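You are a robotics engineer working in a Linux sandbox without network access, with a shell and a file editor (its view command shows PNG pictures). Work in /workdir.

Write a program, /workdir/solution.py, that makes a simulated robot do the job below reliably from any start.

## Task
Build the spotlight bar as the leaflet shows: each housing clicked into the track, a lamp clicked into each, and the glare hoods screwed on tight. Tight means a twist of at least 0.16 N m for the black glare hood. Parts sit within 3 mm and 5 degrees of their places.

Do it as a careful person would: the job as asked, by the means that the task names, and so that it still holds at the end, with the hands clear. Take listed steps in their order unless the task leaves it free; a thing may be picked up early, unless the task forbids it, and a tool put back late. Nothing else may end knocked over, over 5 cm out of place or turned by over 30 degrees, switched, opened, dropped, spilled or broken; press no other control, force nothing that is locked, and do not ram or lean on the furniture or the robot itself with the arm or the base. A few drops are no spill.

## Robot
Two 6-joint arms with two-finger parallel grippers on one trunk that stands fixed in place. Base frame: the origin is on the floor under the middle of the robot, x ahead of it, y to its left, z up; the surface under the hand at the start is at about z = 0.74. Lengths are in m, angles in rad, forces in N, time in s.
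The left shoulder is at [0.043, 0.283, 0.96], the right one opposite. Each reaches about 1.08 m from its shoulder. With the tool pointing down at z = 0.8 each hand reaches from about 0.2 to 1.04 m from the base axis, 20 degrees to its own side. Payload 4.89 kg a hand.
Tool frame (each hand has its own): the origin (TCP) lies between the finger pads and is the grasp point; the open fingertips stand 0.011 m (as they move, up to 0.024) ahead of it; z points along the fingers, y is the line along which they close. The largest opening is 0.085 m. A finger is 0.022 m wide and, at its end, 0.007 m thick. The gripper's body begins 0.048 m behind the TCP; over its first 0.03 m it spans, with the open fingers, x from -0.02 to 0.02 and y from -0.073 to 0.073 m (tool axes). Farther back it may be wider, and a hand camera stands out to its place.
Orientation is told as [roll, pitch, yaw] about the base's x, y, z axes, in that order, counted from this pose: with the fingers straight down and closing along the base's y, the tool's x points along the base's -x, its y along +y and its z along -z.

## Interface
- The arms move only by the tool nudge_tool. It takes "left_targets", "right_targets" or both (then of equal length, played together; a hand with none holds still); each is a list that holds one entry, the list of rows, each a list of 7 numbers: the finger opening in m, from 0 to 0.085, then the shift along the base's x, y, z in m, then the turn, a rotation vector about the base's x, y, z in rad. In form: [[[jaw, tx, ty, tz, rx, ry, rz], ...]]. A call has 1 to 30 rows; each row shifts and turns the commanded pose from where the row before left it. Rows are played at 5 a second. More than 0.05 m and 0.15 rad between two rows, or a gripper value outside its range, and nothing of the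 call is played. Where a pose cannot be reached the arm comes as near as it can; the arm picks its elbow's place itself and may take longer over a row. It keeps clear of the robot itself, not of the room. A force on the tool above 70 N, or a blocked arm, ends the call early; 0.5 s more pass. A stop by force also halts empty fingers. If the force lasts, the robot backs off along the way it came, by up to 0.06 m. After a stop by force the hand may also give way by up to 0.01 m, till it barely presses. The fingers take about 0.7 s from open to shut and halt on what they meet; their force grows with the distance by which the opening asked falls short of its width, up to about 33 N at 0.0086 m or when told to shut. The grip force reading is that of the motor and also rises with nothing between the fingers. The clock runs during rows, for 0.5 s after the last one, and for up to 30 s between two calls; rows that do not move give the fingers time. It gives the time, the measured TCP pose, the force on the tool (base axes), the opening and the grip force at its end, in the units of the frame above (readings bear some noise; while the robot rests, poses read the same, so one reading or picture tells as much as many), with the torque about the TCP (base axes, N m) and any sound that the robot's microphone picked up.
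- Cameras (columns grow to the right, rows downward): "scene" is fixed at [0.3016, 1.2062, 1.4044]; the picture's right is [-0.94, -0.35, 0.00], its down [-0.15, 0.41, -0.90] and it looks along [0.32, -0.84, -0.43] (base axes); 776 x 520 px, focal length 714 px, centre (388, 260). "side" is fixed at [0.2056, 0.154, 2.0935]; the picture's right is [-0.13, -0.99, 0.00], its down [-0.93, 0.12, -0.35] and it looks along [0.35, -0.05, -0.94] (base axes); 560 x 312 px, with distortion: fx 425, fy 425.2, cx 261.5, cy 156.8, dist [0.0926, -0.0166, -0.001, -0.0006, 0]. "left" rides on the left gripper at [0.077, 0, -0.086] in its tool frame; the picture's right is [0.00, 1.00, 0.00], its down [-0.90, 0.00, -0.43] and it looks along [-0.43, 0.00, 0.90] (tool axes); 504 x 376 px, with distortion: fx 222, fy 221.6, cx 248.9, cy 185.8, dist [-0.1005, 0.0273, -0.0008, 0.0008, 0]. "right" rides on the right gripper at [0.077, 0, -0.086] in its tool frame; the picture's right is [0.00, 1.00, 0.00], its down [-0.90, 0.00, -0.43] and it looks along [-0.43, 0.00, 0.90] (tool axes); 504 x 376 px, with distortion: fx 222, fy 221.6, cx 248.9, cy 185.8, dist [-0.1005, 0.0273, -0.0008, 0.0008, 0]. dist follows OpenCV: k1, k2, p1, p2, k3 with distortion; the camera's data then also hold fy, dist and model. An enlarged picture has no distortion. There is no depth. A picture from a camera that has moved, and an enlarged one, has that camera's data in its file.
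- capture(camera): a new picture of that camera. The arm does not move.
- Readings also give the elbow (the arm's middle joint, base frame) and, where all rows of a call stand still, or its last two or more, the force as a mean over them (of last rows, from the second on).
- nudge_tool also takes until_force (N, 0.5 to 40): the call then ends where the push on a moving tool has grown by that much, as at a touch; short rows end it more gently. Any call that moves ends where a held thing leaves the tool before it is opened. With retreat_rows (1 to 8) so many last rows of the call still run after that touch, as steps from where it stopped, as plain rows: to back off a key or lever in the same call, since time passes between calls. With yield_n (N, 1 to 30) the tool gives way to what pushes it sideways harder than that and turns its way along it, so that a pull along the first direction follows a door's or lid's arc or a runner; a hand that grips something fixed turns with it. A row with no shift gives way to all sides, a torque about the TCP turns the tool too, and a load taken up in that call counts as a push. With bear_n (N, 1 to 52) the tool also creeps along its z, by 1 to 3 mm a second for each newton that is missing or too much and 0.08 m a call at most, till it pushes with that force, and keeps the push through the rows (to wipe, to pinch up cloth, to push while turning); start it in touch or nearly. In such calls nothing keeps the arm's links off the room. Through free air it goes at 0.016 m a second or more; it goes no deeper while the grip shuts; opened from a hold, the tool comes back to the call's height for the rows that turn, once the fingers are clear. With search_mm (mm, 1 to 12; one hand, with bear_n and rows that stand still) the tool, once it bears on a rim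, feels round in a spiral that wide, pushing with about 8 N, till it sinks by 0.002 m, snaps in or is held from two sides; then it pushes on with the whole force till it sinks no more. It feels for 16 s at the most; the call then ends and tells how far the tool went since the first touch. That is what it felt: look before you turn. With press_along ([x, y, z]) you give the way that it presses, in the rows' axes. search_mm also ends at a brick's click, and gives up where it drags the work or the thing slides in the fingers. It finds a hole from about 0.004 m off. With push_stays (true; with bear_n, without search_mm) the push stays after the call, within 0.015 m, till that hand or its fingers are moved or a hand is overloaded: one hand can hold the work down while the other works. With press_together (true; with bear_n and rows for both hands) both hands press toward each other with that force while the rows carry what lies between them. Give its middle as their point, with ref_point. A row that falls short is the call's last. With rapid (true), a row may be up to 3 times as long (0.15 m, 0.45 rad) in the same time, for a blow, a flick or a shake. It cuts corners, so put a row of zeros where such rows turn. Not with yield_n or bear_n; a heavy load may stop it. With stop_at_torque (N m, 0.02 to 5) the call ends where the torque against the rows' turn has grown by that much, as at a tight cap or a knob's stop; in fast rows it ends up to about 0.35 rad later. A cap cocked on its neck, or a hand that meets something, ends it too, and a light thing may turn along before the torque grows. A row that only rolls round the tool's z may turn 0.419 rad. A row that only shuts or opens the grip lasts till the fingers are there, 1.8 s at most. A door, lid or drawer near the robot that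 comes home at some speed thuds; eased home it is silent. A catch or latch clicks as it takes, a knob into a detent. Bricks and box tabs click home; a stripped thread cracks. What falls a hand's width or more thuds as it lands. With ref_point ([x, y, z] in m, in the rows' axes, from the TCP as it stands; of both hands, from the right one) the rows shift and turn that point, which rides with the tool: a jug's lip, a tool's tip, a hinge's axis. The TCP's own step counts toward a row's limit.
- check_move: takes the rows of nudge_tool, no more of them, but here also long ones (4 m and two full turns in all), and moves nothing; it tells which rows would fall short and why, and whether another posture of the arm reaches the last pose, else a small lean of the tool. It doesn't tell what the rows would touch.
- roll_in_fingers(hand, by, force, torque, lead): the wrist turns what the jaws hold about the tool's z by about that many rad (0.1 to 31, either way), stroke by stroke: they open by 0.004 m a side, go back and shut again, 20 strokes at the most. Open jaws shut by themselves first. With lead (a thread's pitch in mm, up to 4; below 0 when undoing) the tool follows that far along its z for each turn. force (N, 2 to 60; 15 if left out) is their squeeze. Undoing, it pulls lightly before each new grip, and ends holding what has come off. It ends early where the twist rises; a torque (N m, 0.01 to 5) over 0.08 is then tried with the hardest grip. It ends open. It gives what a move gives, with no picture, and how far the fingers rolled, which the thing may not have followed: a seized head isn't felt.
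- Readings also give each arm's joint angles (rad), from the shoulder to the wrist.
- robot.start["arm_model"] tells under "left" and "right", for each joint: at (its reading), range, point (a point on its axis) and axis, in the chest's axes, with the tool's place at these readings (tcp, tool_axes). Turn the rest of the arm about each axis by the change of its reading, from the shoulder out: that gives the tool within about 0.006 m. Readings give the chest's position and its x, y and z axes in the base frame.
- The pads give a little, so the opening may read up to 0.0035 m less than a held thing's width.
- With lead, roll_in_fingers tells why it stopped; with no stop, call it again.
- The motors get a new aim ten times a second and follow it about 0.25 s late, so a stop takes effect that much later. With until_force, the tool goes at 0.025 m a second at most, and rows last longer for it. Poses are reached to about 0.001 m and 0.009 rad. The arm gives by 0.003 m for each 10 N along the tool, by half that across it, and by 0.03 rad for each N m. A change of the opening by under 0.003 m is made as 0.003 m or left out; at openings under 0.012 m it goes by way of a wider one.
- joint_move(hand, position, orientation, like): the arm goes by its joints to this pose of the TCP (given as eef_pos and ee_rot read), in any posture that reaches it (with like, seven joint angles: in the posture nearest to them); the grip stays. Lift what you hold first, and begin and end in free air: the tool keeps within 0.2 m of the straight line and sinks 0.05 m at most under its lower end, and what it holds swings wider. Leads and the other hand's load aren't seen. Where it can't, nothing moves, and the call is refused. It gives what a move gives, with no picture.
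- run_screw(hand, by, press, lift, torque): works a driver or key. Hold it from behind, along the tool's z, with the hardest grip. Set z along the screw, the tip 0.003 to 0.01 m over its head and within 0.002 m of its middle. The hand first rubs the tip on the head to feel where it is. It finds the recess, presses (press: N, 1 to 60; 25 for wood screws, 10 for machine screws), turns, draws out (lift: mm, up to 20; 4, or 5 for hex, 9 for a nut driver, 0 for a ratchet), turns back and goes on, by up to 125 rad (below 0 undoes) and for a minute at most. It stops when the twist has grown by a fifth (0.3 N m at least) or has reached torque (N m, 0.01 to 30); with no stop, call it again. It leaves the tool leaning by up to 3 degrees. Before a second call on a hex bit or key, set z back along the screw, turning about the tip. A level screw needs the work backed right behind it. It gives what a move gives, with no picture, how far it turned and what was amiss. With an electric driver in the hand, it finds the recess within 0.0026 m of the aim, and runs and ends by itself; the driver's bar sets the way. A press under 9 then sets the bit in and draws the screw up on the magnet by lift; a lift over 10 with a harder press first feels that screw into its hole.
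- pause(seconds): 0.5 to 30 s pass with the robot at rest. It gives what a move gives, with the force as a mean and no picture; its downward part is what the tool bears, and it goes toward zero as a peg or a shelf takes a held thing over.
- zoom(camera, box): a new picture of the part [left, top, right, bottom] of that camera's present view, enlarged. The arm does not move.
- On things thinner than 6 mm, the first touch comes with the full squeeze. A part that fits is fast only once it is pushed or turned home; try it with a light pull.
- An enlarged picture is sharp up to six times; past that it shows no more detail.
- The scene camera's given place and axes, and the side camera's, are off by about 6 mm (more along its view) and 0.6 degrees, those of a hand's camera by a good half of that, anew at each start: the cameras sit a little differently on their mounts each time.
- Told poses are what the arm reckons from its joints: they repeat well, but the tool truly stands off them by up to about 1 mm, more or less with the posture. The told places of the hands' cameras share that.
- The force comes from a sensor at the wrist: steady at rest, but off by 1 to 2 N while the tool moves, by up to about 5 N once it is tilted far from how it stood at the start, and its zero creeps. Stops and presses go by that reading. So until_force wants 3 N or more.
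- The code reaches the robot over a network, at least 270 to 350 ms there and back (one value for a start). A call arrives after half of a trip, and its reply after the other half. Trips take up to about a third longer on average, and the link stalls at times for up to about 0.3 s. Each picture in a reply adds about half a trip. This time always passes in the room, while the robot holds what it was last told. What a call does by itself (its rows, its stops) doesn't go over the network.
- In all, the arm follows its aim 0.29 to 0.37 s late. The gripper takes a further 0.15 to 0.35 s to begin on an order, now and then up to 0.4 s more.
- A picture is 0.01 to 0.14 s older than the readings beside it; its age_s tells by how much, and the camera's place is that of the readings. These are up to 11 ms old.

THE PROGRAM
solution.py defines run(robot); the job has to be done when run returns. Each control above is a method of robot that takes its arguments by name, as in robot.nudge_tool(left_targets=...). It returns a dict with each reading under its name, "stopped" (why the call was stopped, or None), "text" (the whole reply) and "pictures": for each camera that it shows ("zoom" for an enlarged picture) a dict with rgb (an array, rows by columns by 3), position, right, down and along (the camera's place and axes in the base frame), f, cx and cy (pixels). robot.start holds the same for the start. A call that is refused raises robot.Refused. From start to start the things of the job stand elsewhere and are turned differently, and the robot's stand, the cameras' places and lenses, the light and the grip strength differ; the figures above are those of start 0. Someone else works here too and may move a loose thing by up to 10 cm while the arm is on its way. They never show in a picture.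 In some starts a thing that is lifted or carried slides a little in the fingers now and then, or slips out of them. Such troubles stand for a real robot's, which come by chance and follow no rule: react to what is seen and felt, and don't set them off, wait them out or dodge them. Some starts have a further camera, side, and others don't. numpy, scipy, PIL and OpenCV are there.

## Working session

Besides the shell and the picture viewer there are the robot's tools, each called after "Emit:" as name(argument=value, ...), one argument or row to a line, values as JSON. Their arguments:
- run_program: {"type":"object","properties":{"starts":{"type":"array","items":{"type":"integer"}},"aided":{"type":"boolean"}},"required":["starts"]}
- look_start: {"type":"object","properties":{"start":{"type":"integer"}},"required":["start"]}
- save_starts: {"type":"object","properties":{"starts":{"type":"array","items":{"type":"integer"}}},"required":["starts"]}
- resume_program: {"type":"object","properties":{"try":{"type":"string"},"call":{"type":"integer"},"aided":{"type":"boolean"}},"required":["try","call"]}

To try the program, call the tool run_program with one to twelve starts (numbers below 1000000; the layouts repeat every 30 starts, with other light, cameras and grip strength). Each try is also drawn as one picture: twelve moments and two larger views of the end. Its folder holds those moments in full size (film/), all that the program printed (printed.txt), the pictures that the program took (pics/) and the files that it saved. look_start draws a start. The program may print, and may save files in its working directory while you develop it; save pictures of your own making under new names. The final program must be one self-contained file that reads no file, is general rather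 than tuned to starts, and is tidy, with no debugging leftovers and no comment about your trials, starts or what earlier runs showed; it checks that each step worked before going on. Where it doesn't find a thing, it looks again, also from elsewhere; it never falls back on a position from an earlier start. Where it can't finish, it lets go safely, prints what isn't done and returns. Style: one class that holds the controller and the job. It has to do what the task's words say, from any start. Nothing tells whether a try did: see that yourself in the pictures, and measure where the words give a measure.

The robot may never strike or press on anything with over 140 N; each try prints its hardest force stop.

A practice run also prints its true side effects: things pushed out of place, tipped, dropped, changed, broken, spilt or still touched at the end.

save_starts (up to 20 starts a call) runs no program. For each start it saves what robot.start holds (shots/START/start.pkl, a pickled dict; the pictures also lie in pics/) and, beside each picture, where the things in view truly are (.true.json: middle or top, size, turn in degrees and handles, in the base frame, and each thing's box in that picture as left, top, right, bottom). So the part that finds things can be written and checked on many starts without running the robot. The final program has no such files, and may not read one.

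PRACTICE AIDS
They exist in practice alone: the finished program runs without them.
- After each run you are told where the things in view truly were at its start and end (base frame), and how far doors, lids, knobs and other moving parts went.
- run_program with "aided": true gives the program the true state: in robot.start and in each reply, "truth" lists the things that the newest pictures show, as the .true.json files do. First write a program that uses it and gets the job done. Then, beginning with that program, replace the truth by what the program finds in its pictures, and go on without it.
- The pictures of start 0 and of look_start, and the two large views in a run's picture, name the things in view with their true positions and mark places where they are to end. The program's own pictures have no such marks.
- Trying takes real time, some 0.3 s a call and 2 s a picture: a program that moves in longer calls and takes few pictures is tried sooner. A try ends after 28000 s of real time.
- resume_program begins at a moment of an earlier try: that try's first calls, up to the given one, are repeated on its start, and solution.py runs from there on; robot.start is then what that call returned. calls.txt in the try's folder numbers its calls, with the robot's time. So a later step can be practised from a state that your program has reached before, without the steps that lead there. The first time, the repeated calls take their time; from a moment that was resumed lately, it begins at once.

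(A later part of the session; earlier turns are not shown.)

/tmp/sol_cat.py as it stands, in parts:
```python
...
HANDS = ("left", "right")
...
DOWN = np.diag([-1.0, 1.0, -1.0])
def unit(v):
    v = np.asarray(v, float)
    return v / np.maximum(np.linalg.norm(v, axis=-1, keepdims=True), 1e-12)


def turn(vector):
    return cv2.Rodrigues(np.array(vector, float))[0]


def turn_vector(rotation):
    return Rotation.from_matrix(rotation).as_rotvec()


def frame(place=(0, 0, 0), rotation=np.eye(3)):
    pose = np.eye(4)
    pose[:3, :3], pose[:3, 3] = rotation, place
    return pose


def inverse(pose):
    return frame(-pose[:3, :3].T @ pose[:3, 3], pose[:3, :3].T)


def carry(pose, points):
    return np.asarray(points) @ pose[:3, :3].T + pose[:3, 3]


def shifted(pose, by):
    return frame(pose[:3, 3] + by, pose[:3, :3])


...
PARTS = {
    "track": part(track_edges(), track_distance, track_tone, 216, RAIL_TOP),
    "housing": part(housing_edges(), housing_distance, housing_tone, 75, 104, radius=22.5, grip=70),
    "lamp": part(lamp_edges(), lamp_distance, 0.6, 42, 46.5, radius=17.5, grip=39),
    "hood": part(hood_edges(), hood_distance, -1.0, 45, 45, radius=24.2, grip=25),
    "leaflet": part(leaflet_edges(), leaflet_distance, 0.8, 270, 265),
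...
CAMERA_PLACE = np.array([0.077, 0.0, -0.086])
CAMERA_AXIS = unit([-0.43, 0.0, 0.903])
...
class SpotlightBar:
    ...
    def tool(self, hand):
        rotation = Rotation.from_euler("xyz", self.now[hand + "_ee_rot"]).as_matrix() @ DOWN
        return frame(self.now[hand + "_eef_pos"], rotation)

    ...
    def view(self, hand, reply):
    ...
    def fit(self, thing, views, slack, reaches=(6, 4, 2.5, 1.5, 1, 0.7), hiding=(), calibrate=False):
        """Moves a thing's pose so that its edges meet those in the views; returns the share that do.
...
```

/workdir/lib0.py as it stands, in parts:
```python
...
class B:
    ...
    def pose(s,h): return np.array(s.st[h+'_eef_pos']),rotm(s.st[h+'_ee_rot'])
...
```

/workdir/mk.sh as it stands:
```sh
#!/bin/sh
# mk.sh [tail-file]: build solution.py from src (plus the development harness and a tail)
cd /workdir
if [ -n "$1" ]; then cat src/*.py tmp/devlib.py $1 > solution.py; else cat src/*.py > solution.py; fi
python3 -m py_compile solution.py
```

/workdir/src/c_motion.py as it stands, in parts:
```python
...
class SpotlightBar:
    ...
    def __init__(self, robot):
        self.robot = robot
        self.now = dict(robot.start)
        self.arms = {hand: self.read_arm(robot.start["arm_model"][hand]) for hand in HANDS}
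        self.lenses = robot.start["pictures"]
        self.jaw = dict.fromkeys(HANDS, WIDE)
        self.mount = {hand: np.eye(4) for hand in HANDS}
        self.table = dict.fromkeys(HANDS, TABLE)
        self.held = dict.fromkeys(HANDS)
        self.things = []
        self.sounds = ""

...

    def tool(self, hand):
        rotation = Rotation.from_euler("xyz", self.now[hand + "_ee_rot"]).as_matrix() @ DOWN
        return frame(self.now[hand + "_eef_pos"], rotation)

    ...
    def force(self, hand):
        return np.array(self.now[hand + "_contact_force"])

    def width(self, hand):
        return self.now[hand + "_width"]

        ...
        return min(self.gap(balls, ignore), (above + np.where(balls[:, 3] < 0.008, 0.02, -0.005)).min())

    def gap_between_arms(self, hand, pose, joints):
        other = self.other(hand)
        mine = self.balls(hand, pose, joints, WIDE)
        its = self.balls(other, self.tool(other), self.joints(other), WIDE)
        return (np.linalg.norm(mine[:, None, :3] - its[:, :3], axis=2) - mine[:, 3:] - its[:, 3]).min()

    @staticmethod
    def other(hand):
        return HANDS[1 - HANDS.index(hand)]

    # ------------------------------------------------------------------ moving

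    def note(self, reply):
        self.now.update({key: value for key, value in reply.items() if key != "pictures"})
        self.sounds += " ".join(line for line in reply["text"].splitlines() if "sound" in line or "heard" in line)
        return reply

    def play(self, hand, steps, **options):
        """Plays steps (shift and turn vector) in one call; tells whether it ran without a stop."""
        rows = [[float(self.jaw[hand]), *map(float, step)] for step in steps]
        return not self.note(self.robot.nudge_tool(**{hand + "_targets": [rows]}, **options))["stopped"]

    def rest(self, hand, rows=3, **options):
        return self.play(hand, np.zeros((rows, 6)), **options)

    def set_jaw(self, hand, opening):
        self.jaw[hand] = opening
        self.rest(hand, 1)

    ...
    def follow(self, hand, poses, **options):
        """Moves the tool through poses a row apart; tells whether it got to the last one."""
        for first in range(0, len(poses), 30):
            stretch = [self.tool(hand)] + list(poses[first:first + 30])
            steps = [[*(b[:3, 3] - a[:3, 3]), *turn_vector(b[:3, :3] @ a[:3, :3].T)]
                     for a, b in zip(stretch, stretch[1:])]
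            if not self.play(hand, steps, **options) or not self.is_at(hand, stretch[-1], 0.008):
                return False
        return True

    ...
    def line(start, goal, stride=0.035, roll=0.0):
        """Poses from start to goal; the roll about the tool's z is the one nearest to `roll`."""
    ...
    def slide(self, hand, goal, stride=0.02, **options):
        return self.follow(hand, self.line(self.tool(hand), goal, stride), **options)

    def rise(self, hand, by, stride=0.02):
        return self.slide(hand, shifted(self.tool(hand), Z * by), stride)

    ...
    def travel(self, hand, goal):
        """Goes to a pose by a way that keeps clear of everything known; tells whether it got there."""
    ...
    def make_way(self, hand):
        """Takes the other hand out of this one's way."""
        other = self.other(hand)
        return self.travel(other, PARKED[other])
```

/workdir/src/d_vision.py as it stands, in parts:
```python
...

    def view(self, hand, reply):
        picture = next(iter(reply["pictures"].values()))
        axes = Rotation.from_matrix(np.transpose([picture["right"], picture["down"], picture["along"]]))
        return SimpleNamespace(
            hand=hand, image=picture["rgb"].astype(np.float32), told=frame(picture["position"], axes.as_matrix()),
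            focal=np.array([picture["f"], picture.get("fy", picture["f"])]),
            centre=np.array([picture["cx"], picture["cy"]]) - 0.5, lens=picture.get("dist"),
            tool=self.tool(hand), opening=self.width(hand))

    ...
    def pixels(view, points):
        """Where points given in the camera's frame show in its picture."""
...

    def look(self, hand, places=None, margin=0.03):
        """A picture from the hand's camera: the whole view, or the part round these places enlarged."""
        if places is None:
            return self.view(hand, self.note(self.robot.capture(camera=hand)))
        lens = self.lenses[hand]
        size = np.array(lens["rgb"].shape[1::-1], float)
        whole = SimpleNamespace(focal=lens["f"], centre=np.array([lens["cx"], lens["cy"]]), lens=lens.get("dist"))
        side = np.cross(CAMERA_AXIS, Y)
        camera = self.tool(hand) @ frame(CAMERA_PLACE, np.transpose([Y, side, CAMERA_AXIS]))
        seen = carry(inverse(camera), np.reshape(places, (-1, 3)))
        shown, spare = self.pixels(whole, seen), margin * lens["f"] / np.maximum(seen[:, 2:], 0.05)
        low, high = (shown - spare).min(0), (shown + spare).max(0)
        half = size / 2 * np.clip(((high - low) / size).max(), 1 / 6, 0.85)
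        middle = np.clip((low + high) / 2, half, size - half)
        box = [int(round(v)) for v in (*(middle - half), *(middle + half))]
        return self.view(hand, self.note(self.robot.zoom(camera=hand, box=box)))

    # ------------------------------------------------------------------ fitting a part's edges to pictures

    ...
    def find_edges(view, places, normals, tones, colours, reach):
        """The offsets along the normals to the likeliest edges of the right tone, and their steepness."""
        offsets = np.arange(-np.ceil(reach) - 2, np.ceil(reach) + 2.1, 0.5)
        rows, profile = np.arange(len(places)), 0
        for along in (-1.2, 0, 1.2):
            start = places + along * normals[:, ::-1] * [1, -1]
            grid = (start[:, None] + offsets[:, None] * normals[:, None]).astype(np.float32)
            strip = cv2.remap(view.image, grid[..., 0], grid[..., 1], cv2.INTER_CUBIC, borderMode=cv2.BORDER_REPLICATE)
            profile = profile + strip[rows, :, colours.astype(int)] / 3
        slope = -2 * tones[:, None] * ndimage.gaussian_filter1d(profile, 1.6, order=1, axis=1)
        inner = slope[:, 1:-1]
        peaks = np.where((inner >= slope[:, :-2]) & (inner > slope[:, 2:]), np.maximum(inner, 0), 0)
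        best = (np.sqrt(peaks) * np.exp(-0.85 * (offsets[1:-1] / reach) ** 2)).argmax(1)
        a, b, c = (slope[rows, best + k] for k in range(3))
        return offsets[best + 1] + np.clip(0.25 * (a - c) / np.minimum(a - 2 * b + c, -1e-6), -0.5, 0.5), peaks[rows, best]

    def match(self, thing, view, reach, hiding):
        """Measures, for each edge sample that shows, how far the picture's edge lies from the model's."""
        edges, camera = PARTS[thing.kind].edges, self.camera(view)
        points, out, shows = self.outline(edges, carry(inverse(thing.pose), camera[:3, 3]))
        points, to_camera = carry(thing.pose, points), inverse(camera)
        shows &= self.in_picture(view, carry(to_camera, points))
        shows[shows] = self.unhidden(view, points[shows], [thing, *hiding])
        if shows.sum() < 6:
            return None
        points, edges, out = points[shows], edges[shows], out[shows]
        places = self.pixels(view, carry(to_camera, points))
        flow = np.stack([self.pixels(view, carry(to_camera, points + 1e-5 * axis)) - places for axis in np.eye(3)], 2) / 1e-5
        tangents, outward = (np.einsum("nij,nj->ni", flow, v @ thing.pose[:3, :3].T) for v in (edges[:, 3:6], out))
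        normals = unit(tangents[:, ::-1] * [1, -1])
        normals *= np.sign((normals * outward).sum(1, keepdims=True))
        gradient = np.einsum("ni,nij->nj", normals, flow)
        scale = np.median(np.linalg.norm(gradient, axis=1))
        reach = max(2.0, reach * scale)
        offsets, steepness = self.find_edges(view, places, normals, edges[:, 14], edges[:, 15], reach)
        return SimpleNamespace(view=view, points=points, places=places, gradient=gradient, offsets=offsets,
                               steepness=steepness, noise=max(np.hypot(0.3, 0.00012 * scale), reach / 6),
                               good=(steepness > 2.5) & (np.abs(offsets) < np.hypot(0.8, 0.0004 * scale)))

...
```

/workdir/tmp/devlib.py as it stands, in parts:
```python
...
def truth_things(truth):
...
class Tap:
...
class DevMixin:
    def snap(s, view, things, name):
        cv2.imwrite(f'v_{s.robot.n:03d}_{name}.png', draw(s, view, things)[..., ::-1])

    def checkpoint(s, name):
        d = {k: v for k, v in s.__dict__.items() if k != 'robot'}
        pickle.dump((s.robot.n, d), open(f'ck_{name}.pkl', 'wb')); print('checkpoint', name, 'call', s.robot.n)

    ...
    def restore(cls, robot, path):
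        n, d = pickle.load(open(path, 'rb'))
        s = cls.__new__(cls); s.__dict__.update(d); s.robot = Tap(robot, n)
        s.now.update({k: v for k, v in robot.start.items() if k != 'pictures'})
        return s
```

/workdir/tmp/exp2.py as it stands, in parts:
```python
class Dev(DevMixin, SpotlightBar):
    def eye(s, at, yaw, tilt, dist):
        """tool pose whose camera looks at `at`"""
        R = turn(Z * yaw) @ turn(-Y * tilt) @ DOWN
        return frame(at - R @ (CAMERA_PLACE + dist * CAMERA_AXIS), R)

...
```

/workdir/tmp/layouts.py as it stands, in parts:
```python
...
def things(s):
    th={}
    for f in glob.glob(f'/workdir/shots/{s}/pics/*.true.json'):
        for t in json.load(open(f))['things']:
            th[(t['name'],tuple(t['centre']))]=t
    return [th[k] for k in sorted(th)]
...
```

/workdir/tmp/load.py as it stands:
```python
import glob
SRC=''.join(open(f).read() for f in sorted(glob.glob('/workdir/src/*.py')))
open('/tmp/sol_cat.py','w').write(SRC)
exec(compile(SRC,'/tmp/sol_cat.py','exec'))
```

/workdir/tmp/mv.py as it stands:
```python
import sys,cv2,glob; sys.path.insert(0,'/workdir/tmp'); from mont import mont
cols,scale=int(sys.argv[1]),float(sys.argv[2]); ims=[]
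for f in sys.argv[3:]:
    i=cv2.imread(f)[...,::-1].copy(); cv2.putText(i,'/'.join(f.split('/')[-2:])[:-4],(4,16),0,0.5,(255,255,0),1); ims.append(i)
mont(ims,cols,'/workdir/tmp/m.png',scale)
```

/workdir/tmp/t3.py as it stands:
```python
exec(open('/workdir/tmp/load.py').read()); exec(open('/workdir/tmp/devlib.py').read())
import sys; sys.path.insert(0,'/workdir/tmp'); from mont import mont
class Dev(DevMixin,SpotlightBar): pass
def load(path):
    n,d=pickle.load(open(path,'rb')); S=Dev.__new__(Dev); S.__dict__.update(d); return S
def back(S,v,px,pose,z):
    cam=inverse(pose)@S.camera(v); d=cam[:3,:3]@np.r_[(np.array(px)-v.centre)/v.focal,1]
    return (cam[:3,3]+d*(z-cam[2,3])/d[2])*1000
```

```bash
cd /workdir; cat tmp/t1.py | head -30; cat > tmp/t4.py <<'E'
exec(open('/workdir/tmp/t3.py').read())
S=load('runs/010_start0/ck_over.pkl')
track0=next(t for t in S.things if t.kind=='track')
L=pickle.load(open('runs/007_start0/log.pkl','rb'))
NOM=frame(CAMERA_PLACE,turn([-0.3492,-0.3495,1.5417]))
for mode in ('cam','tool'):
  for hand in HANDS:
    views=[]
    for e in L:
        if e['tag']!='track' or e['cam']!=hand or 'dist' not in e['pic']: continue
        S.now[hand+'_eef_pos']=e['pose'][0]; S.now[hand+'_ee_rot']=Rotation.from_matrix(e['pose'][1]@DOWN).as_euler('xyz'); S.now[hand+'_width']=e['w']
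        v=S.view(hand,{'pictures':{'a':e['pic']}})
        if mode=='tool': v.told=v.tool@NOM
        views.append(v)
    S.mount[hand]=np.eye(4); t=copy.deepcopy(track0)
    for k in range(2): sc=S.fit(t,views,(.01,.003,.002,.03),calibrate=True)
    print(mode,hand,len(views),round(sc,3),t.pose[:3,3],S.mount[hand][:3,3]*1000,turn_vector(S.mount[hand][:3,:3]))
    ds=[]
    for v in views:
        u=copy.deepcopy(t); S.fit(u,[v],(.003,.003,.0001,.0001)); ds.append((u.pose[:3,3]-t.pose[:3,3])*1000)
    print('   scatter',np.std(ds,0))
E
python3 tmp/t4.py
```

```text
import pickle,time,sys
src=''.join(open('/workdir/src/'+f).read() for f in('a_head.py','b_parts.py','c_motion.py','d_vision.py')); exec(src)
L=pickle.load(open('/workdir/runs/007_start0/log.pkl','rb'))
S=SpotlightBar(SimpleNamespace(start=pickle.load(open('/workdir/shots/0/start.pkl','rb'))))
def mk(l):
    v=S.view(l['cam'],{'pictures':{'a':l['pic']}}); v.tool=frame(*l['pose']); v.opening=l['w']; return v
for cam in HANDS:
    vs=[mk(l) for l in L if l['tag']=='track' and l['cam']==cam]
    for name,sel in(('all',vs),('wide',vs[::2]),('zoom',vs[1::2]),('few',[vs[k] for k in(0,2,8,10)] if cam=='left' else [vs[k] for k in(0,2,6,10)])):
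        S.mount[cam]=np.eye(4); t=SimpleNamespace(kind='track',pose=frame([.756,.08,.74],turn([0,0,np.radians(79)]))); t0=time.time()
        sc=S.fit(t,sel,(.01,.003,.002,.03),calibrate=True); M=S.mount[cam]
        print(cam,name,round(sc,2),np.round(M[:3,3]*1e3,1),np.round(turn_vector(M[:3,:3])*1e3,1),np.round(t.pose[:3,3],4),np.round(Rotation.from_matrix(t.pose[:3,:3]).as_euler('xyz',degrees=True),2),round(time.time()-t0,1))
t0=time.time()
for l in L[::6]:
    q=S.solve(l['cam'],frame(*l['pose'])); print(None if q is None else np.round(q,2))
print(time.time()-t0)
cam left 9 0.886 [0.7552 0.0785 0.7389] [-1.7935  0.2747 -3.8419] [ 0.0032  0.007  -0.0042]
   scatter [0.2792 0.167  0.3918]
cam right 6 0.899 [0.7554 0.0806 0.7381] [ 0.3903 -0.5032  0.7872] [-0.0066 -0.0003  0.009 ]
   scatter [0.1663 0.0737 0.1203]
tool left 9 0.891 [0.7558 0.0796 0.739 ] [-1.8289  0.556  -4.0202] [ 0.004   0.0075 -0.0023]
   scatter [0.1639 0.137  0.3295]
tool right 6 0.902 [0.7558 0.0802 0.7391] [ 0.7451 -0.2325  0.4628] [-0.0059 -0.001   0.0107]
   scatter [0.1586 0.1355 0.1208]
```

```bash
cd /workdir
python3 - <<'E'
p='/workdir/src/c_motion.py'; s=open(p).read()
s=s.replace('''        self.lenses = robot.start["pictures"]
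''','''        self.lenses = {hand: self.view(hand, robot.start["pictures"][hand]) for hand in HANDS}
''')
s=s.replace('''{hand: np.eye(4) for hand in HANDS}''','''{hand: self.read_mount(hand) for hand in HANDS}''')
s=s.replace('''    def tool(self, hand):''','''    def read_mount(self, hand):
        """The camera's pose in the tool's frame, as told."""
        picture = self.now["pictures"][hand]
        axes = Rotation.from_matrix(np.transpose([picture["right"], picture["down"], picture["along"]]))
        return inverse(self.tool(hand)) @ frame(picture["position"], axes.as_matrix())

    def tool(self, hand):''')
s=s.replace('''self.sounds += " ".join(line for line in reply["text"].splitlines() if "sound" in line or "heard" in line)''','''self.sounds += "".join(line for line in reply["text"].splitlines() if line.startswith("heard"))''')
s=s.replace('''        for first in range(0, len(poses), 30):
            stretch = [self.tool(hand)] + list(poses[first:first + 30])
''','''        poses = list(poses) + [poses[-1]] * 2
        for first in range(0, len(poses), 30):
            stretch = [self.tool(hand)] + poses[first:first + 30]
''')
open(p,'w').write(s)
p='/workdir/src/d_vision.py'; s=open(p).read()
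a=s.index('    def view('); b=s.index('    @staticmethod\n    def pixels')
s=s[:a]+'''    def view(self, hand, picture):
        return SimpleNamespace(
            hand=hand, image=picture["rgb"], focal=np.array([picture["f"], picture.get("fy", picture["f"])]),
            centre=np.array([picture["cx"], picture["cy"]]) - 0.5, lens=picture.get("dist"),
            tool=self.tool(hand), opening=self.width(hand))

    def camera(self, view):
        return view.tool @ self.mount[view.hand]

'''+s[b:]
a=s.index('    def look('); b=s.index('    # ------------------------------------------------------------------ fitting')
s=s[:a]+'''    def look(self, hand, places=None, margin=0.03):
        """A picture from the hand's camera: the whole view, or the part round these places enlarged."""
        if places is None:
            return self.view(hand, self.note(self.robot.capture(camera=hand))["pictures"][hand])
        whole = self.lenses[hand]
        size = np.array(whole.image.shape[1::-1], float)
        seen = carry(inverse(self.tool(hand) @ self.mount[hand]), np.reshape(places, (-1, 3)))
        shown, spare = self.pixels(whole, seen), margin * whole.focal / np.maximum(seen[:, 2:], 0.05)
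        low, high = (shown - spare).min(0), (shown + spare).max(0)
        half = size / 2 * np.clip(((high - low) / size).max(), 1 / 6, 0.85)
        middle = np.clip((low + high) / 2, half, size - half)
        box = [int(round(v)) for v in (*(middle - half), *(middle + half))]
        return self.view(hand, self.note(self.robot.zoom(camera=hand, box=box))["pictures"]["zoom"])

'''+s[b:]
s=s.replace('''        rows, profile = np.arange(len(places)), 0
''','''        rows, image, profile = np.arange(len(places)), view.image.astype(np.float32), 0
''').replace('cv2.remap(view.image, grid[..., 0], grid[..., 1], cv2.INTER_CUBIC','cv2.remap(image, grid[..., 0], grid[..., 1], cv2.INTER_CUBIC')
s=s.replace("edges, camera = PARTS[thing.kind].edges, self.camera(view)","edges, camera = getattr(thing, 'edges', PARTS[thing.kind].edges), self.camera(view)")
open(p,'w').write(s)
p='/workdir/src/e_find.py'; s=open(p).read()
s=s.replace('cv2.remap(view.image, grid','cv2.remap(view.image.astype(np.float32), grid')
open(p,'w').write(s)
E
cat > tmp/exphead.py <<'E'


class Dev(DevMixin, SpotlightBar):
    def eye(s, at, yaw, tilt, dist):
        R = turn(Z * yaw) @ turn(-Y * tilt) @ DOWN
        return frame(at - R @ (CAMERA_PLACE + dist * CAMERA_AXIS), R)

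    def settle(s, hand, goal, tries=4):
        for _ in range(tries):
            off = goal[:3, 3] - s.tool(hand)[:3, 3]; rot = turn_vector(goal[:3, :3] @ s.tool(hand)[:3, :3].T)
            if np.abs(off).max() < 0.00055 and np.abs(rot).max() < 0.005: break
            s.play(hand, [[*off, *rot], np.zeros(6), np.zeros(6)])
        print('settled', (goal[:3, 3] - s.tool(hand)[:3, 3]) * 1000, turn_vector(goal[:3, :3] @ s.tool(hand)[:3, :3].T))

    def all(s, kind): return [t for t in s.things if t.kind == kind]

    def vfit(s, tag, th, views, slack, **k):
        p0 = th.pose.copy(); sc = s.fit(th, views, slack, **k)
        print('fit', tag, round(sc, 2), (th.pose[:3, 3] - p0[:3, 3]) * 1000, turn_vector(th.pose[:3, :3] @ p0[:3, :3].T)); return sc

    def calib(S, hand):
        track = S.all('track')[0]
        print(S.make_way(hand))
        n = track.pose[:3, 1] * np.sign(track.pose[0, 1]); yaw0 = np.arctan2(n[1], n[0])
        views = []
        for yaw, tilt in ((0, .44), (0, -.2), (1.57, .3), (-1.57, -.2), (1.57, -.2)):
            ok = S.travel(hand, S.eye(track.pose[:3, 3], yaw0 + yaw, tilt, 0.26)); print(ok, end=' ')
            if ok: views.append(S.look(hand))
        m0 = S.mount[hand]
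        print('cal', S.fit(track, views, (.01, .003, .002, .03), calibrate=True), (inverse(m0) @ S.mount[hand])[:3, 3], track.pose[:3, 3])
        S.table[hand] = track.pose[2, 3]

    def housing(S, hand, H, x, err=(0, 0), search=3):
        track = S.all('track')[0]
        H.pose[2, 3] = S.table[hand] + 0.0225
        def grasp(H, th=0.785):
            a = H.pose[:3, 2]; side = unit(np.cross(Z, a)); up = np.cross(a, side)
            z = -(np.cos(th) * up + np.sin(th) * a); x = -np.cos(th) * a + np.sin(th) * up
            return frame(carry(H.pose, Z * 0.070) + 0.004 * up, np.transpose([x, np.cross(z, x), z]))
        S.jaw[hand] = 0.065
        assert S.travel(hand, shifted(grasp(H), 0.07 * Z))
        v = S.look(hand, carry(H.pose, [Z * 0, Z * 0.104]), 0.04)
        S.vfit('hover', H, [v], (.005, .0007, .1, .05))
        G = grasp(H)
        print(S.slide(hand, shifted(G, 0.03 * Z)), S.slide(hand, G, until_force=6)); S.settle(hand, G)
        S.set_jaw(hand, 0.035)
        H.in_hand = inverse(S.tool(hand)) @ H.pose; S.held[hand] = H; S.things[:] = [t for t in S.things if t is not H]
        print(S.rise(hand, 0.06)); H.edges = PARTS['housing'].edges[:152]
        for flip in (0, np.pi):
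            seat = track.pose @ frame((x, 0, 0.008), turn(Z * flip))
            T = seat @ inverse(H.in_hand)
            if T[0, 2] > 0: break
        assert S.travel(hand, shifted(T, 0.04 * Z))
        H.pose = S.tool(hand) @ H.in_hand
        v = S.look(hand, np.vstack([carry(seat, [(-.0355, 0, .018), (.0355, 0, .018)]), carry(H.pose, [(-.035, 0, 0), (.035, 0, 0.03)])]), 0.014)
        S.vfit('held', H, [v], (.002, .002, .03, .03)); H.in_hand = inverse(S.tool(hand)) @ H.pose
        S.vfit('track', copy.deepcopy(track), [v], (.002, .0005, .001, .005), hiding=[H])
        S.snap(v, [H, track], 'over')
        T = seat @ inverse(H.in_hand)
        S.settle(hand, shifted(T, 0.020 * Z + seat[:3, :3] @ [*err, 0]))
        S.sounds = ''
        S.rest(hand, 10, bear_n=30, press_along=[0, 0, -1], search_mm=search)
        print('after', (S.tool(hand)[:3, 3] - T[:3, 3]) * 1000, S.force(hand), S.sounds)
        H.pose = S.tool(hand) @ H.in_hand
        v = S.look(hand, carry(H.pose, [(-.035, 0, 0), (.035, 0, 0.03)]), 0.014)
        S.vfit('in', H, [v], (.002, .002, .03, .03), hiding=[track]); print('rel', (inverse(seat) @ H.pose)[:3, 3] * 1000); S.snap(v, [H, track], 'in')
        S.set_jaw(hand, 0.065); S.rise(hand, 0.1); S.held[hand] = None; S.things.append(H); del H.edges; H.pose = seat
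E
cat tmp/exphead.py > tmp/exp3.py; cat >> tmp/exp3.py <<'E'


def run(robot):
    S = Dev(Tap(robot)); S.things = truth_things(robot.start['truth'])
    S.calib('right'); S.calib('left'); S.checkpoint('cal')
    Hs = sorted(S.all('housing'), key=lambda t: t.pose[0, 3])
    S.housing('left', Hs[0], 0.0); S.checkpoint('h1')
    S.housing('left', Hs[1], -0.125, (0.001, 0.002)); S.checkpoint('h2')
    S.housing('left', Hs[2], 0.125, (0.003, 0.0)); S.checkpoint('h3')
E
./mk.sh tmp/exp3.py
```

```text
(no output)
```

Emit:
run_program(
  starts=[0],
  aided=true,
)

```text
start 0: the program crashed; ended at 183 s after 59 calls; force stops 0; side effects: none; picture: runs/011_start0/film.png
truly, at the start (base frame, m): white lighting track middle [0.756, 0.08, 0.753], turned 79.0 degrees; white spot housing middle [0.505, 0.395, 0.762], turned -166.0 degrees; white spot housing middle [0.876, 0.455, 0.762], turned 162.0 degrees; white spot housing middle [0.639, 0.374, 0.762], turned -135.0 degrees; reflector lamp middle [0.665, -0.221, 0.782], turned -118.0 degrees; reflector lamp middle [0.724, -0.253, 0.782], turned -118.0 degrees; reflector lamp middle [0.784, -0.286, 0.782], turned -118.0 degrees; black glare hood middle [0.767, 0.377, 0.762], turned -146.0 degrees; black glare hood middle [0.58, 0.009, 0.762], turned 132.0 degrees; black glare hood middle [0.622, -0.111, 0.762], turned 90.0 degrees; wooden lamp block middle [0.724, -0.253, 0.757], turned -118.0 degrees
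truly, at the end (base frame, m): white lighting track middle [0.758, 0.08, 0.753], turned 78.0 degrees; white spot housing middle [0.758, 0.08, 0.801], turned 78.0 degrees; white spot housing middle [0.876, 0.455, 0.762], turned 162.0 degrees; white spot housing middle [0.763, -0.05, 0.769], turned 76.0 degrees; reflector lamp middle [0.665, -0.221, 0.782], turned -118.0 degrees; reflector lamp middle [0.724, -0.253, 0.782], turned -118.0 degrees; reflector lamp middle [0.784, -0.286, 0.782], turned -118.0 degrees; black glare hood middle [0.767, 0.377, 0.762], turned -146.0 degrees; black glare hood middle [0.58, 0.009, 0.762], turned 132.0 degrees; black glare hood middle [0.622, -0.111, 0.762], turned 90.0 degrees; wooden lamp block middle [0.724, -0.253, 0.757], turned -118.0 degrees; leaflet middle [0.988, 0.163, 0.873], turned -89.0 degrees
True
True True True True True cal 0.894702419882276 [0.0001 0.0007 0.    ] [0.756  0.0803 0.739 ]
True
True True True True True cal 0.882744836775483 [-0.001   0.0013 -0.0041] [0.7557 0.0796 0.7393]
checkpoint cal call 24
fit hover 0.98 [0.3014 0.3997 0.794 ] [ 0.0019 -0.0025 -0.0009]
True True
settled [-0.291  -0.6248  0.718 ] [-0.0046 -0.0011  0.0062]
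True
fit held 1.0 [-0.5439 -0.2704  0.0201] [ 0.0055  0.0099 -0.0082]
fit track 0.85 [-1.0194  0.0742  0.1538] [-0.      0.0002  0.0008]
settled [-0.2191  0.1296 -0.18  ] [ 0.0025 -0.0003 -0.0018]
after [3.7191 1.5704 1.18  ] [-1.4  2.6  8.7] 
fit in 1.0 [-1.2682  0.3529  0.1461] [ 0.0031  0.0113 -0.0057]
rel [ 2.7462 -2.1659  1.3443]
checkpoint h1 call 42
fit hover 0.99 [ 0.6014 -0.2424  0.3864] [0.0065 0.0024 0.0035]
True True
settled [ 0.4171 -0.1092  0.2628] [-0.0012 -0.0012 -0.0003]
True
fit held 1.0 [-0.7833  0.2479  0.2853] [0.0037 0.0148 0.0019]
fit track 0.83 [1.666  2.5871 0.109 ] [-0.0001  0.0002  0.0011]
settled [ 0.8875 -0.183  -0.3838] [ 0.001  -0.0035  0.0011]
after [-3.4492  3.7601 16.7905] [ 0.6 -3.1 10.1] 
fit in 1.0 [-4.465   0.9641  0.5814] [0.0127 0.0585 0.0021]
rel [ 3.0508  8.2767 17.3718]
checkpoint h2 call 59
Traceback (most recent call last):
  File "solution.py", line 839, in run
    S.housing('left', Hs[2], 0.125, (0.003, 0.0)); S.checkpoint('h3')
    ~~~~~~~~~^^^^^^^^^^^^^^^^^^^^^^^^^^^^^^^^^^^^
  File "solution.py", line 804, in housing
    assert S.travel(hand, shifted(grasp(H), 0.07 * Z))
           ~~~~~~~~^^^^^^^^^^^^^^^^^^^^^^^^^^^^^^^^^^^
AssertionError
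```

```bash
cd /workdir; grep -n "bear_n" runs/011_start0/tap.txt;  sed -n 26,40p runs/011_start0/tap.txt | cut -c1-260; python3 tmp/mv.py 2 0.9 $(ls runs/011_start0/v_*.png)
```

```text
39:39 t=122.4 nudge_tool left {'bear_n': 30, 'press_along': [0, 0, -1], 'search_mm': 3, 'rows': (10, 0.035, [0.0, 0.0, 0.0, 0.0, 0.0, 0.0])} -> p[0.755, 0.0822, 0.8191] r[0.011, -0.8, -0.195] F[-1.4, 2.6, 8.7] T[-0.05, 0.43, 0.3] w0.0448 g28.4 stop=None ['the left tool went since the first touch: [0.0033, 0.0014, 0.0]']
56:56 t=177.3 nudge_tool left {'bear_n': 30, 'press_along': [0, 0, -1], 'search_mm': 3, 'rows': (10, 0.035, [0.0, 0.0, 0.0, 0.0, 0.0, 0.0])} -> p[0.7237, -0.0382, 0.8342] r[-0.003, -0.806, -0.183] F[0.6, -3.1, 10.1] T[0.16, 0.49, 0.14] w0.0448 g29.5 stop=None ['the left tool went since the first touch: [-0.0011, 0.0023, -0.0007]']
26 zoom left
27 t=79.9 nudge_tool left {'rows': (4, 0.065, [-0.0003, 0.0003, -0.0391, 0.0032, 0.0008, -0.0028])} -> p[0.5007, 0.4122, 0.7971] r[0.0, 0.787, 1.808] F[1.1, 1.7, 1.7] T[-0.01, 0.16, -0.04] w0.0651 g0.0 stop=None []
28 t=82.5 nudge_tool left {'until_force': 6, 'rows': (4, 0.065, [0.0003, 0.0007, -0.0304, 0.0032, 0.0008, 0.0062])} -> p[0.5014, 0.4136, 0.7662] r[0.0, 0.787, 1.815] F[0.9, 1.7, 1.8] T[-0.02, 0.13, -0.01] w0.0651 g0.0 stop=None []
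29 t=84.2 nudge_tool left {'rows': (3, 0.065, [-0.0004, -0.0007, 0.0005, 0.0032, 0.0008, -0.0008])} -> p[0.5004, 0.4131, 0.7663] r[0.0, 0.778, 1.817] F[0.5, 1.6, 1.5] T[-0.05, 0.11, 0.0] w0.0651 g0.1 stop=None []
30 t=85.8 nudge_tool left {'rows': (3, 0.065, [0.0006, -0.0002, 0.0004, -0.0056, -0.0014, -0.0028])} -> p[0.5017, 0.4127, 0.7674] r[-0.002, 0.787, 1.815] F[1.0, 1.7, 1.4] T[-0.06, 0.15, -0.05] w0.0651 g0.0 stop=None []
31 t=87.4 nudge_tool left {'rows': (3, 0.065, [-0.0007, 0.0002, -0.0007, 0.0028, 0.0022, -0.0022])} -> p[0.5007, 0.4122, 0.7661] r[0.0, 0.787, 1.815] F[1.1, 2.0, 1.6] T[-0.05, 0.17, -0.06] w0.0651 g0.1 stop=None []
32 t=89.0 nudge_tool left {'rows': (3, 0.065, [0.0003, 0.0007, 0.0006, 0.0032, 0.0008, -0.0008])} -> p[0.5013, 0.4135, 0.766] r[0.0, 0.779, 1.808] F[0.6, 2.0, 1.4] T[-0.08, 0.08, -0.01] w0.0651 g0.0 stop=None []
33 t=90.6 nudge_tool left {'rows': (1, 0.035, [0.0, 0.0, 0.0, 0.0, 0.0, 0.0])} -> p[0.5013, 0.4136, 0.7672] r[0.0, 0.779, 1.808] F[1.3, 2.1, 1.2] T[-0.11, 0.17, -0.09] w0.0448 g28.6 stop=None []
34 t=92.6 nudge_tool left {'rows': (5, 0.035, [0.0, 0.0, 0.06, 0.0, 0.0, 0.0])} -> p[0.5011, 0.4134, 0.8268] r[0.002, 0.779, 1.808] F[0.9, 2.2, -0.4] T[-0.12, 0.11, -0.06] w0.0448 g28.8 stop=None []
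35 t=99.6 nudge_tool left {'rows': (29, 0.035, [0.2503, -0.3334, 0.0312, 1.4681, -1.4109, -1.2128])} -> p[0.7506, 0.0791, 0.858] r[0.003, -0.787, -0.197] F[3.1, -0.2, 1.1] T[0.0, 0.56, 0.07] w0.0448 g28.9 stop=None []
36 zoom left
37 t=101.8 nudge_tool left {'rows': (3, 0.035, [0.0007, 0.0015, -0.0201, -0.0017, -0.0107, 0.0061])} -> p[0.7514, 0.0808, 0.8377] r[0.0, -0.8, -0.195] F[2.6, -0.6, 0.6] T[0.02, 0.48, 0.11] w0.0448 g28.8 stop=None []
38 t=103.4 nudge_tool left {'rows': (3, 0.035, [-0.0001, -0.0002, 0.0002, 0.0029, 0.0016, 0.0062])} -> p[0.7515, 0.0805, 0.8381] r[0.0, -0.798, -0.187] F[2.9, -0.4, 0.3] T[-0.01, 0.45, 0.1] w0.0448 g28.3 stop=None []
39 t=122.4 nudge_tool left {'bear_n': 30, 'press_along': [0, 0, -1], 'search_mm': 3, 'rows': (10, 0.035, [0.0, 0.0, 0.0, 0.0, 0.0, 0.0])} -> p[0.755, 0.0822, 0.8191] r[0.011, -0.8, -0.195] F[-1.4, 2.6, 8.7] T[-0.05, 0.43, 0.3] w0.0448 g28.4 stop=None ['the lef
40 zoom left
```

View /workdir/tmp/m.png

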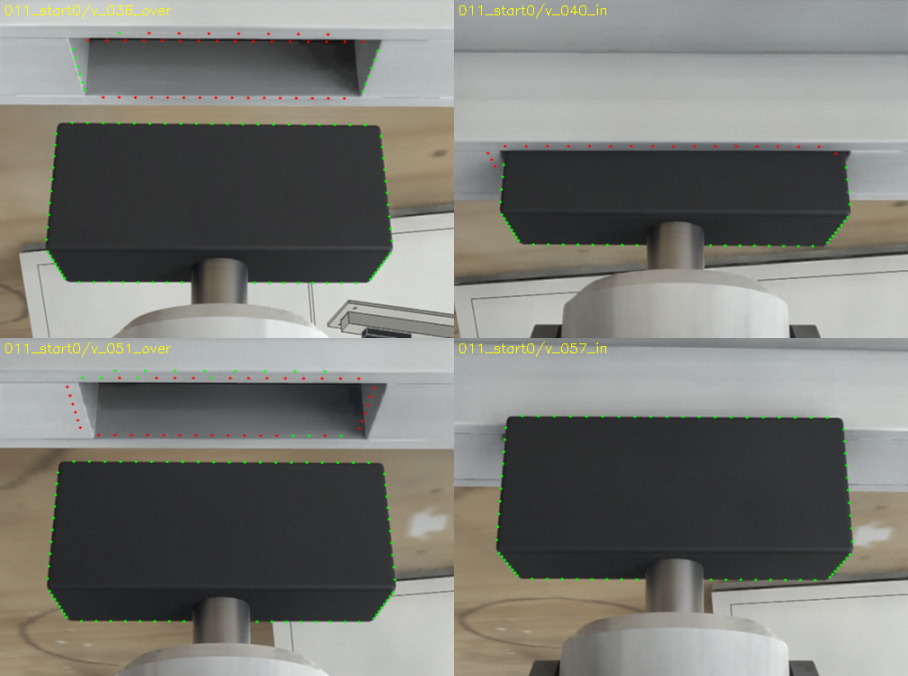

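```bash
cd /workdir
python3 - <<'E'
s=open('tmp/exphead.py').read()
s=s.replace("def settle(s, hand, goal, tries=4):","def settle(s, hand, goal, tries=2):").replace("np.abs(off).max() < 0.00055 and np.abs(rot).max() < 0.005","np.abs(off).max() < 0.0007 and np.abs(rot).max() < 0.007")
s=s.replace("""        assert S.travel(hand, shifted(T, 0.04 * Z))
        H.pose = S.tool(hand) @ H.in_hand
""","""        assert S.travel(hand, shifted(T, 0.11 * Z))
        H.pose = S.tool(hand) @ H.in_hand; v0 = S.look(hand); v1 = S.look(hand, carry(seat, [(-.0355, 0, .018), (.0355, 0, .018)]), 0.03)
        S.vfit('trackhigh', track, [v0], (.005, .0003, .001, .02), hiding=[H]); S.vfit('trackhighzoom', track, [v1], (.002, .0003, .001, .005), hiding=[H]); S.snap(v0, [track], 'high'); S.snap(v1, [track], 'high1')
        seat = track.pose @ frame((x, 0, 0.008), turn(Z * flip)); T = seat @ inverse(H.in_hand)
        S.slide(hand, shifted(T, 0.04 * Z))
        H.pose = S.tool(hand) @ H.in_hand
""")
s=s.replace("""        S.rest(hand, 10, bear_n=30, press_along=[0, 0, -1], search_mm=search)
""","""        S.slide(hand, shifted(S.tool(hand), -0.024 * Z), stride=0.003, until_force=7)
        print('touch', (S.tool(hand)[:3, 3] - T[:3, 3]) * 1000, S.force(hand), S.sounds)
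        S.rest(hand, 10, bear_n=30, press_along=[0, 0, -1])
""")
s+='''
    def lamp(S, hand, L, H):
        def grasp(L):
            R = turn(Z * yaw) @ DOWN
            return frame(carry(L.pose, Z * (0.0465 - 0.012 + 0.024)), R)
        blk = S.all('block')[0]; d = blk.pose[:3, 1] * np.sign(blk.pose[0, 1]); yaw = np.arctan2(d[1], d[0]) + np.pi / 2
        S.jaw[hand] = 0.06
        assert S.travel(hand, shifted(grasp(L), 0.05 * Z))
        v = S.look(hand, carry(L.pose, [Z * 0.04]), 0.035); S.vfit('lamp', L, [v], (.005, .0005, .001, .001)); S.snap(v, [L], 'lamp')
        G = grasp(L)
        print(S.slide(hand, G, until_force=6)); S.settle(hand, G)
        S.set_jaw(hand, 0.025); print('w', S.width(hand))
        L.in_hand = inverse(S.tool(hand)) @ L.pose; S.held[hand] = L; S.things[:] = [t for t in S.things if t is not L]
        S.rise(hand, 0.06); L.pose = S.tool(hand) @ L.in_hand
        v = S.look(hand, carry(L.pose, [Z * 0.0, Z * 0.046]), 0.025); S.snap(v, [L], 'lampheld')
        track = S.all('track')[0]; n = track.pose[:3, 1] * np.sign(track.pose[0, 1]); yaw0 = np.arctan2(n[1], n[0])
        R = turn(Z * yaw0) @ DOWN; T = frame(carry(H.pose, Z * 0.104) - R @ L.in_hand[:3, 3], R)
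        assert S.travel(hand, shifted(T, 0.04 * Z)); L.pose = S.tool(hand) @ L.in_hand
        v = S.look(hand, carry(H.pose, [Z * 0.1, Z * 0.19]), 0.03); S.vfit('mouth', H, [v], (.002, .0003, .001, .001), hiding=[L]); S.snap(v, [H, L], 'lampover')
        T = frame(carry(H.pose, Z * 0.104) - R @ L.in_hand[:3, 3], R)
        S.settle(hand, shifted(T, 0.003 * Z)); S.sounds = ''
        S.slide(hand, shifted(S.tool(hand), -0.05 * Z), stride=0.003, until_force=5)
        print('touch', (S.tool(hand)[:3, 3] - T[:3, 3]) * 1000, S.force(hand), S.sounds)
        L.pose = S.tool(hand) @ L.in_hand; v = S.look(hand, carry(H.pose, [Z * 0.09, Z * 0.12]), 0.03); S.snap(v, [H, L], 'lamptouch')
        S.rest(hand, 10, bear_n=25)
        print('after', (S.tool(hand)[:3, 3] - T[:3, 3]) * 1000, S.force(hand), S.sounds)
        L.pose = S.tool(hand) @ L.in_hand; v = S.look(hand, carry(H.pose, [Z * 0.09, Z * 0.12]), 0.03); S.snap(v, [H, L], 'lampin')
        S.set_jaw(hand, 0.06); S.rise(hand, 0.06); S.held[hand] = None; S.things.append(L)
        v = S.look(hand, carry(H.pose, [Z * 0.09, Z * 0.12]), 0.03); S.snap(v, [H, L], 'lampdone')
'''
open('tmp/exphead.py','w').write(s)
E
cat tmp/exphead.py > tmp/exp3.py; cat >> tmp/exp3.py <<'E'


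def run(robot):
    S = Dev.restore(robot, '/workdir/runs/011_start0/ck_cal.pkl')
    Hs = sorted(S.all('housing'), key=lambda t: t.pose[0, 3])
    S.housing('left', Hs[0], 0.0); S.checkpoint('h1')
    S.housing('left', Hs[1], -0.125, (0.001, 0.0015)); S.checkpoint('h2')
    print(S.make_way('right'))
    S.lamp('right', S.all('lamp')[0], Hs[1]); S.checkpoint('l1')
E
./mk.sh tmp/exp3.py
```

```text
(no output)
```

Emit:
resume_program(
  try="011_start0",
  call=24,
  aided=true,
)

```text
start 0: the program ran to its end; ended at 194 s after 53 calls; force stops 0; side effects: none; picture: runs/012_start0/film.png
truly, at the start (base frame, m): white lighting track middle [0.756, 0.08, 0.753], turned 79.0 degrees; white spot housing middle [0.505, 0.395, 0.762], turned -166.0 degrees; white spot housing middle [0.876, 0.455, 0.762], turned 162.0 degrees; white spot housing middle [0.639, 0.374, 0.762], turned -135.0 degrees; reflector lamp middle [0.665, -0.221, 0.782], turned -118.0 degrees; reflector lamp middle [0.724, -0.253, 0.782], turned -118.0 degrees; reflector lamp middle [0.784, -0.286, 0.782], turned -118.0 degrees; black glare hood middle [0.767, 0.377, 0.762], turned -146.0 degrees; black glare hood middle [0.58, 0.009, 0.762], turned 132.0 degrees; black glare hood middle [0.622, -0.111, 0.762], turned 90.0 degrees; wooden lamp block middle [0.724, -0.253, 0.757], turned -118.0 degrees
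truly, at the end (base frame, m): white lighting track middle [0.756, 0.08, 0.753], turned 78.0 degrees; white spot housing middle [0.756, 0.08, 0.8], turned 78.0 degrees; white spot housing middle [0.876, 0.455, 0.762], turned 162.0 degrees; white spot housing middle [0.731, -0.042, 0.8], turned 79.0 degrees; reflector lamp middle [0.731, -0.042, 0.844], turned 78.0 degrees; reflector lamp middle [0.724, -0.253, 0.783], turned -118.0 degrees; reflector lamp middle [0.784, -0.286, 0.783], turned -118.0 degrees; black glare hood middle [0.767, 0.377, 0.762], turned -146.0 degrees; black glare hood middle [0.58, 0.009, 0.762], turned 132.0 degrees; black glare hood middle [0.622, -0.111, 0.762], turned 90.0 degrees; wooden lamp block middle [0.724, -0.253, 0.757], turned -118.0 degrees; leaflet middle [0.988, 0.163, 0.873], turned -89.0 degrees
fit hover 0.98 [0.1744 0.4886 1.0018] [ 0.0015  0.0042 -0.0025]
True True
settled [-0.408   0.1864 -0.0936] [ 0.0003 -0.0036 -0.0018]
True
fit trackhigh 0.96 [-0.1568  0.0351 -0.2211] [ 0.     -0.0008 -0.0011]
fit trackhighzoom 1.0 [-0.3087  0.06    0.1861] [-0.0002 -0.0009 -0.0001]
fit held 1.0 [-0.1832 -0.3595 -0.3331] [ 0.0037  0.0111 -0.0123]
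fit track 0.87 [-0.6364  0.1292  0.2219] [-0.      0.0001  0.    ]
settled [0.0413 0.0309 0.5118] [-0.0054 -0.0012  0.0021]
touch [-0.0413  0.0691  1.2882] [ 2.9 -0.7  2.7] 
after [ 0.8587 -0.3309 -4.2118] [ 0.8  1.  25.8] heard: snap
fit in 1.0 [-2.1137  0.4389  4.1394] [ 0.0028  0.0166 -0.0043]
rel [-0.216  -0.0642  0.0282]
checkpoint h1 call 41
fit hover 0.99 [ 0.588  -0.3096  0.4995] [0.0048 0.0025 0.0039]
True True
settled [0.381 0.008 0.295] [ 0.0005 -0.0045  0.0056]
True
fit trackhigh 0.74 [ 0.0315  0.1134 -0.188 ] [ 0.0004 -0.0002  0.0007]
fit trackhighzoom 1.0 [-0.2588 -0.0586  0.1153] [-0.0002 -0.0005 -0.001 ]
fit held 1.0 [-0.5168  0.3545  0.0629] [0.004  0.015  0.0109]
fit track 0.85 [-0.43    0.2964  0.0895] [-0.      0.0003 -0.0003]
settled [-0.1041 -0.1297 -0.2953] [-0.0011  0.0034  0.0008]
touch [-0.5656  0.8094 15.4974] [ 2.2 -1.3  0.6] 
after [-0.5656  0.3094 -1.7026] [ 4.4 -0.3 26.9] heard: snap
fit in 0.98 [-1.9053  0.8384  1.7822] [ 0.0103  0.022  -0.0028]
rel [0.1831 1.0351 0.1968]
checkpoint h2 call 59
True
fit lamp 0.99 [-0.3098  0.2605 -0.1641] [-0.     -0.0001 -0.    ]
True
settled [0.4872 0.0617 0.2359] [0.0009 0.0018 0.0019]
w 0.0348
fit mouth 0.98 [-0.731   0.7238  0.38  ] [-0.0002  0.0002  0.0001]
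settled [-0.3511 -0.5085  0.7267] [ 0.0004  0.002  -0.0023]
touch [  0.3511   0.2085 -30.4267] [-0.9  0.   1.3] 
after [  0.2511  -0.0915 -32.0267] [-6.7 -3.  24.8] heard: snap
checkpoint l1 call 77
```

```bash
cd /workdir; grep "bear_n" runs/012_start0/tap.txt | cut -c1-330; python3 tmp/mv.py 3 0.8 $(ls runs/012_start0/v_*lamp*.png)
```

```text
38 t=104.0 nudge_tool left {'bear_n': 30, 'press_along': [0, 0, -1], 'rows': (10, 0.035, [0.0, 0.0, 0.0, 0.0, 0.0, 0.0])} -> p[0.7515, 0.0804, 0.8131] r[0.005, -0.815, -0.192] F[0.8, 1.0, 25.8] T[-0.18, 0.42, 0.13] w0.0448 g28.8 stop=None ['heard: snap']
56 t=144.4 nudge_tool left {'bear_n': 30, 'press_along': [0, 0, -1], 'rows': (10, 0.035, [0.0, 0.0, 0.0, 0.0, 0.0, 0.0])} -> p[0.7253, -0.0414, 0.8157] r[-0.002, -0.826, -0.202] F[4.4, -0.3, 26.9] T[0.04, 0.38, 0.1] w0.0448 g30.3 stop=None ['heard: snap']
73 t=188.5 nudge_tool right {'bear_n': 25, 'rows': (10, 0.025, [0.0, 0.0, 0.0, 0.0, 0.0, 0.0])} -> p[0.73, -0.042, 0.8781] r[0.0, -0.007, -0.2] F[-6.7, -3.0, 24.8] T[-0.12, 0.12, -0.01] w0.0348 g27.2 stop=None ['heard: snap']
```

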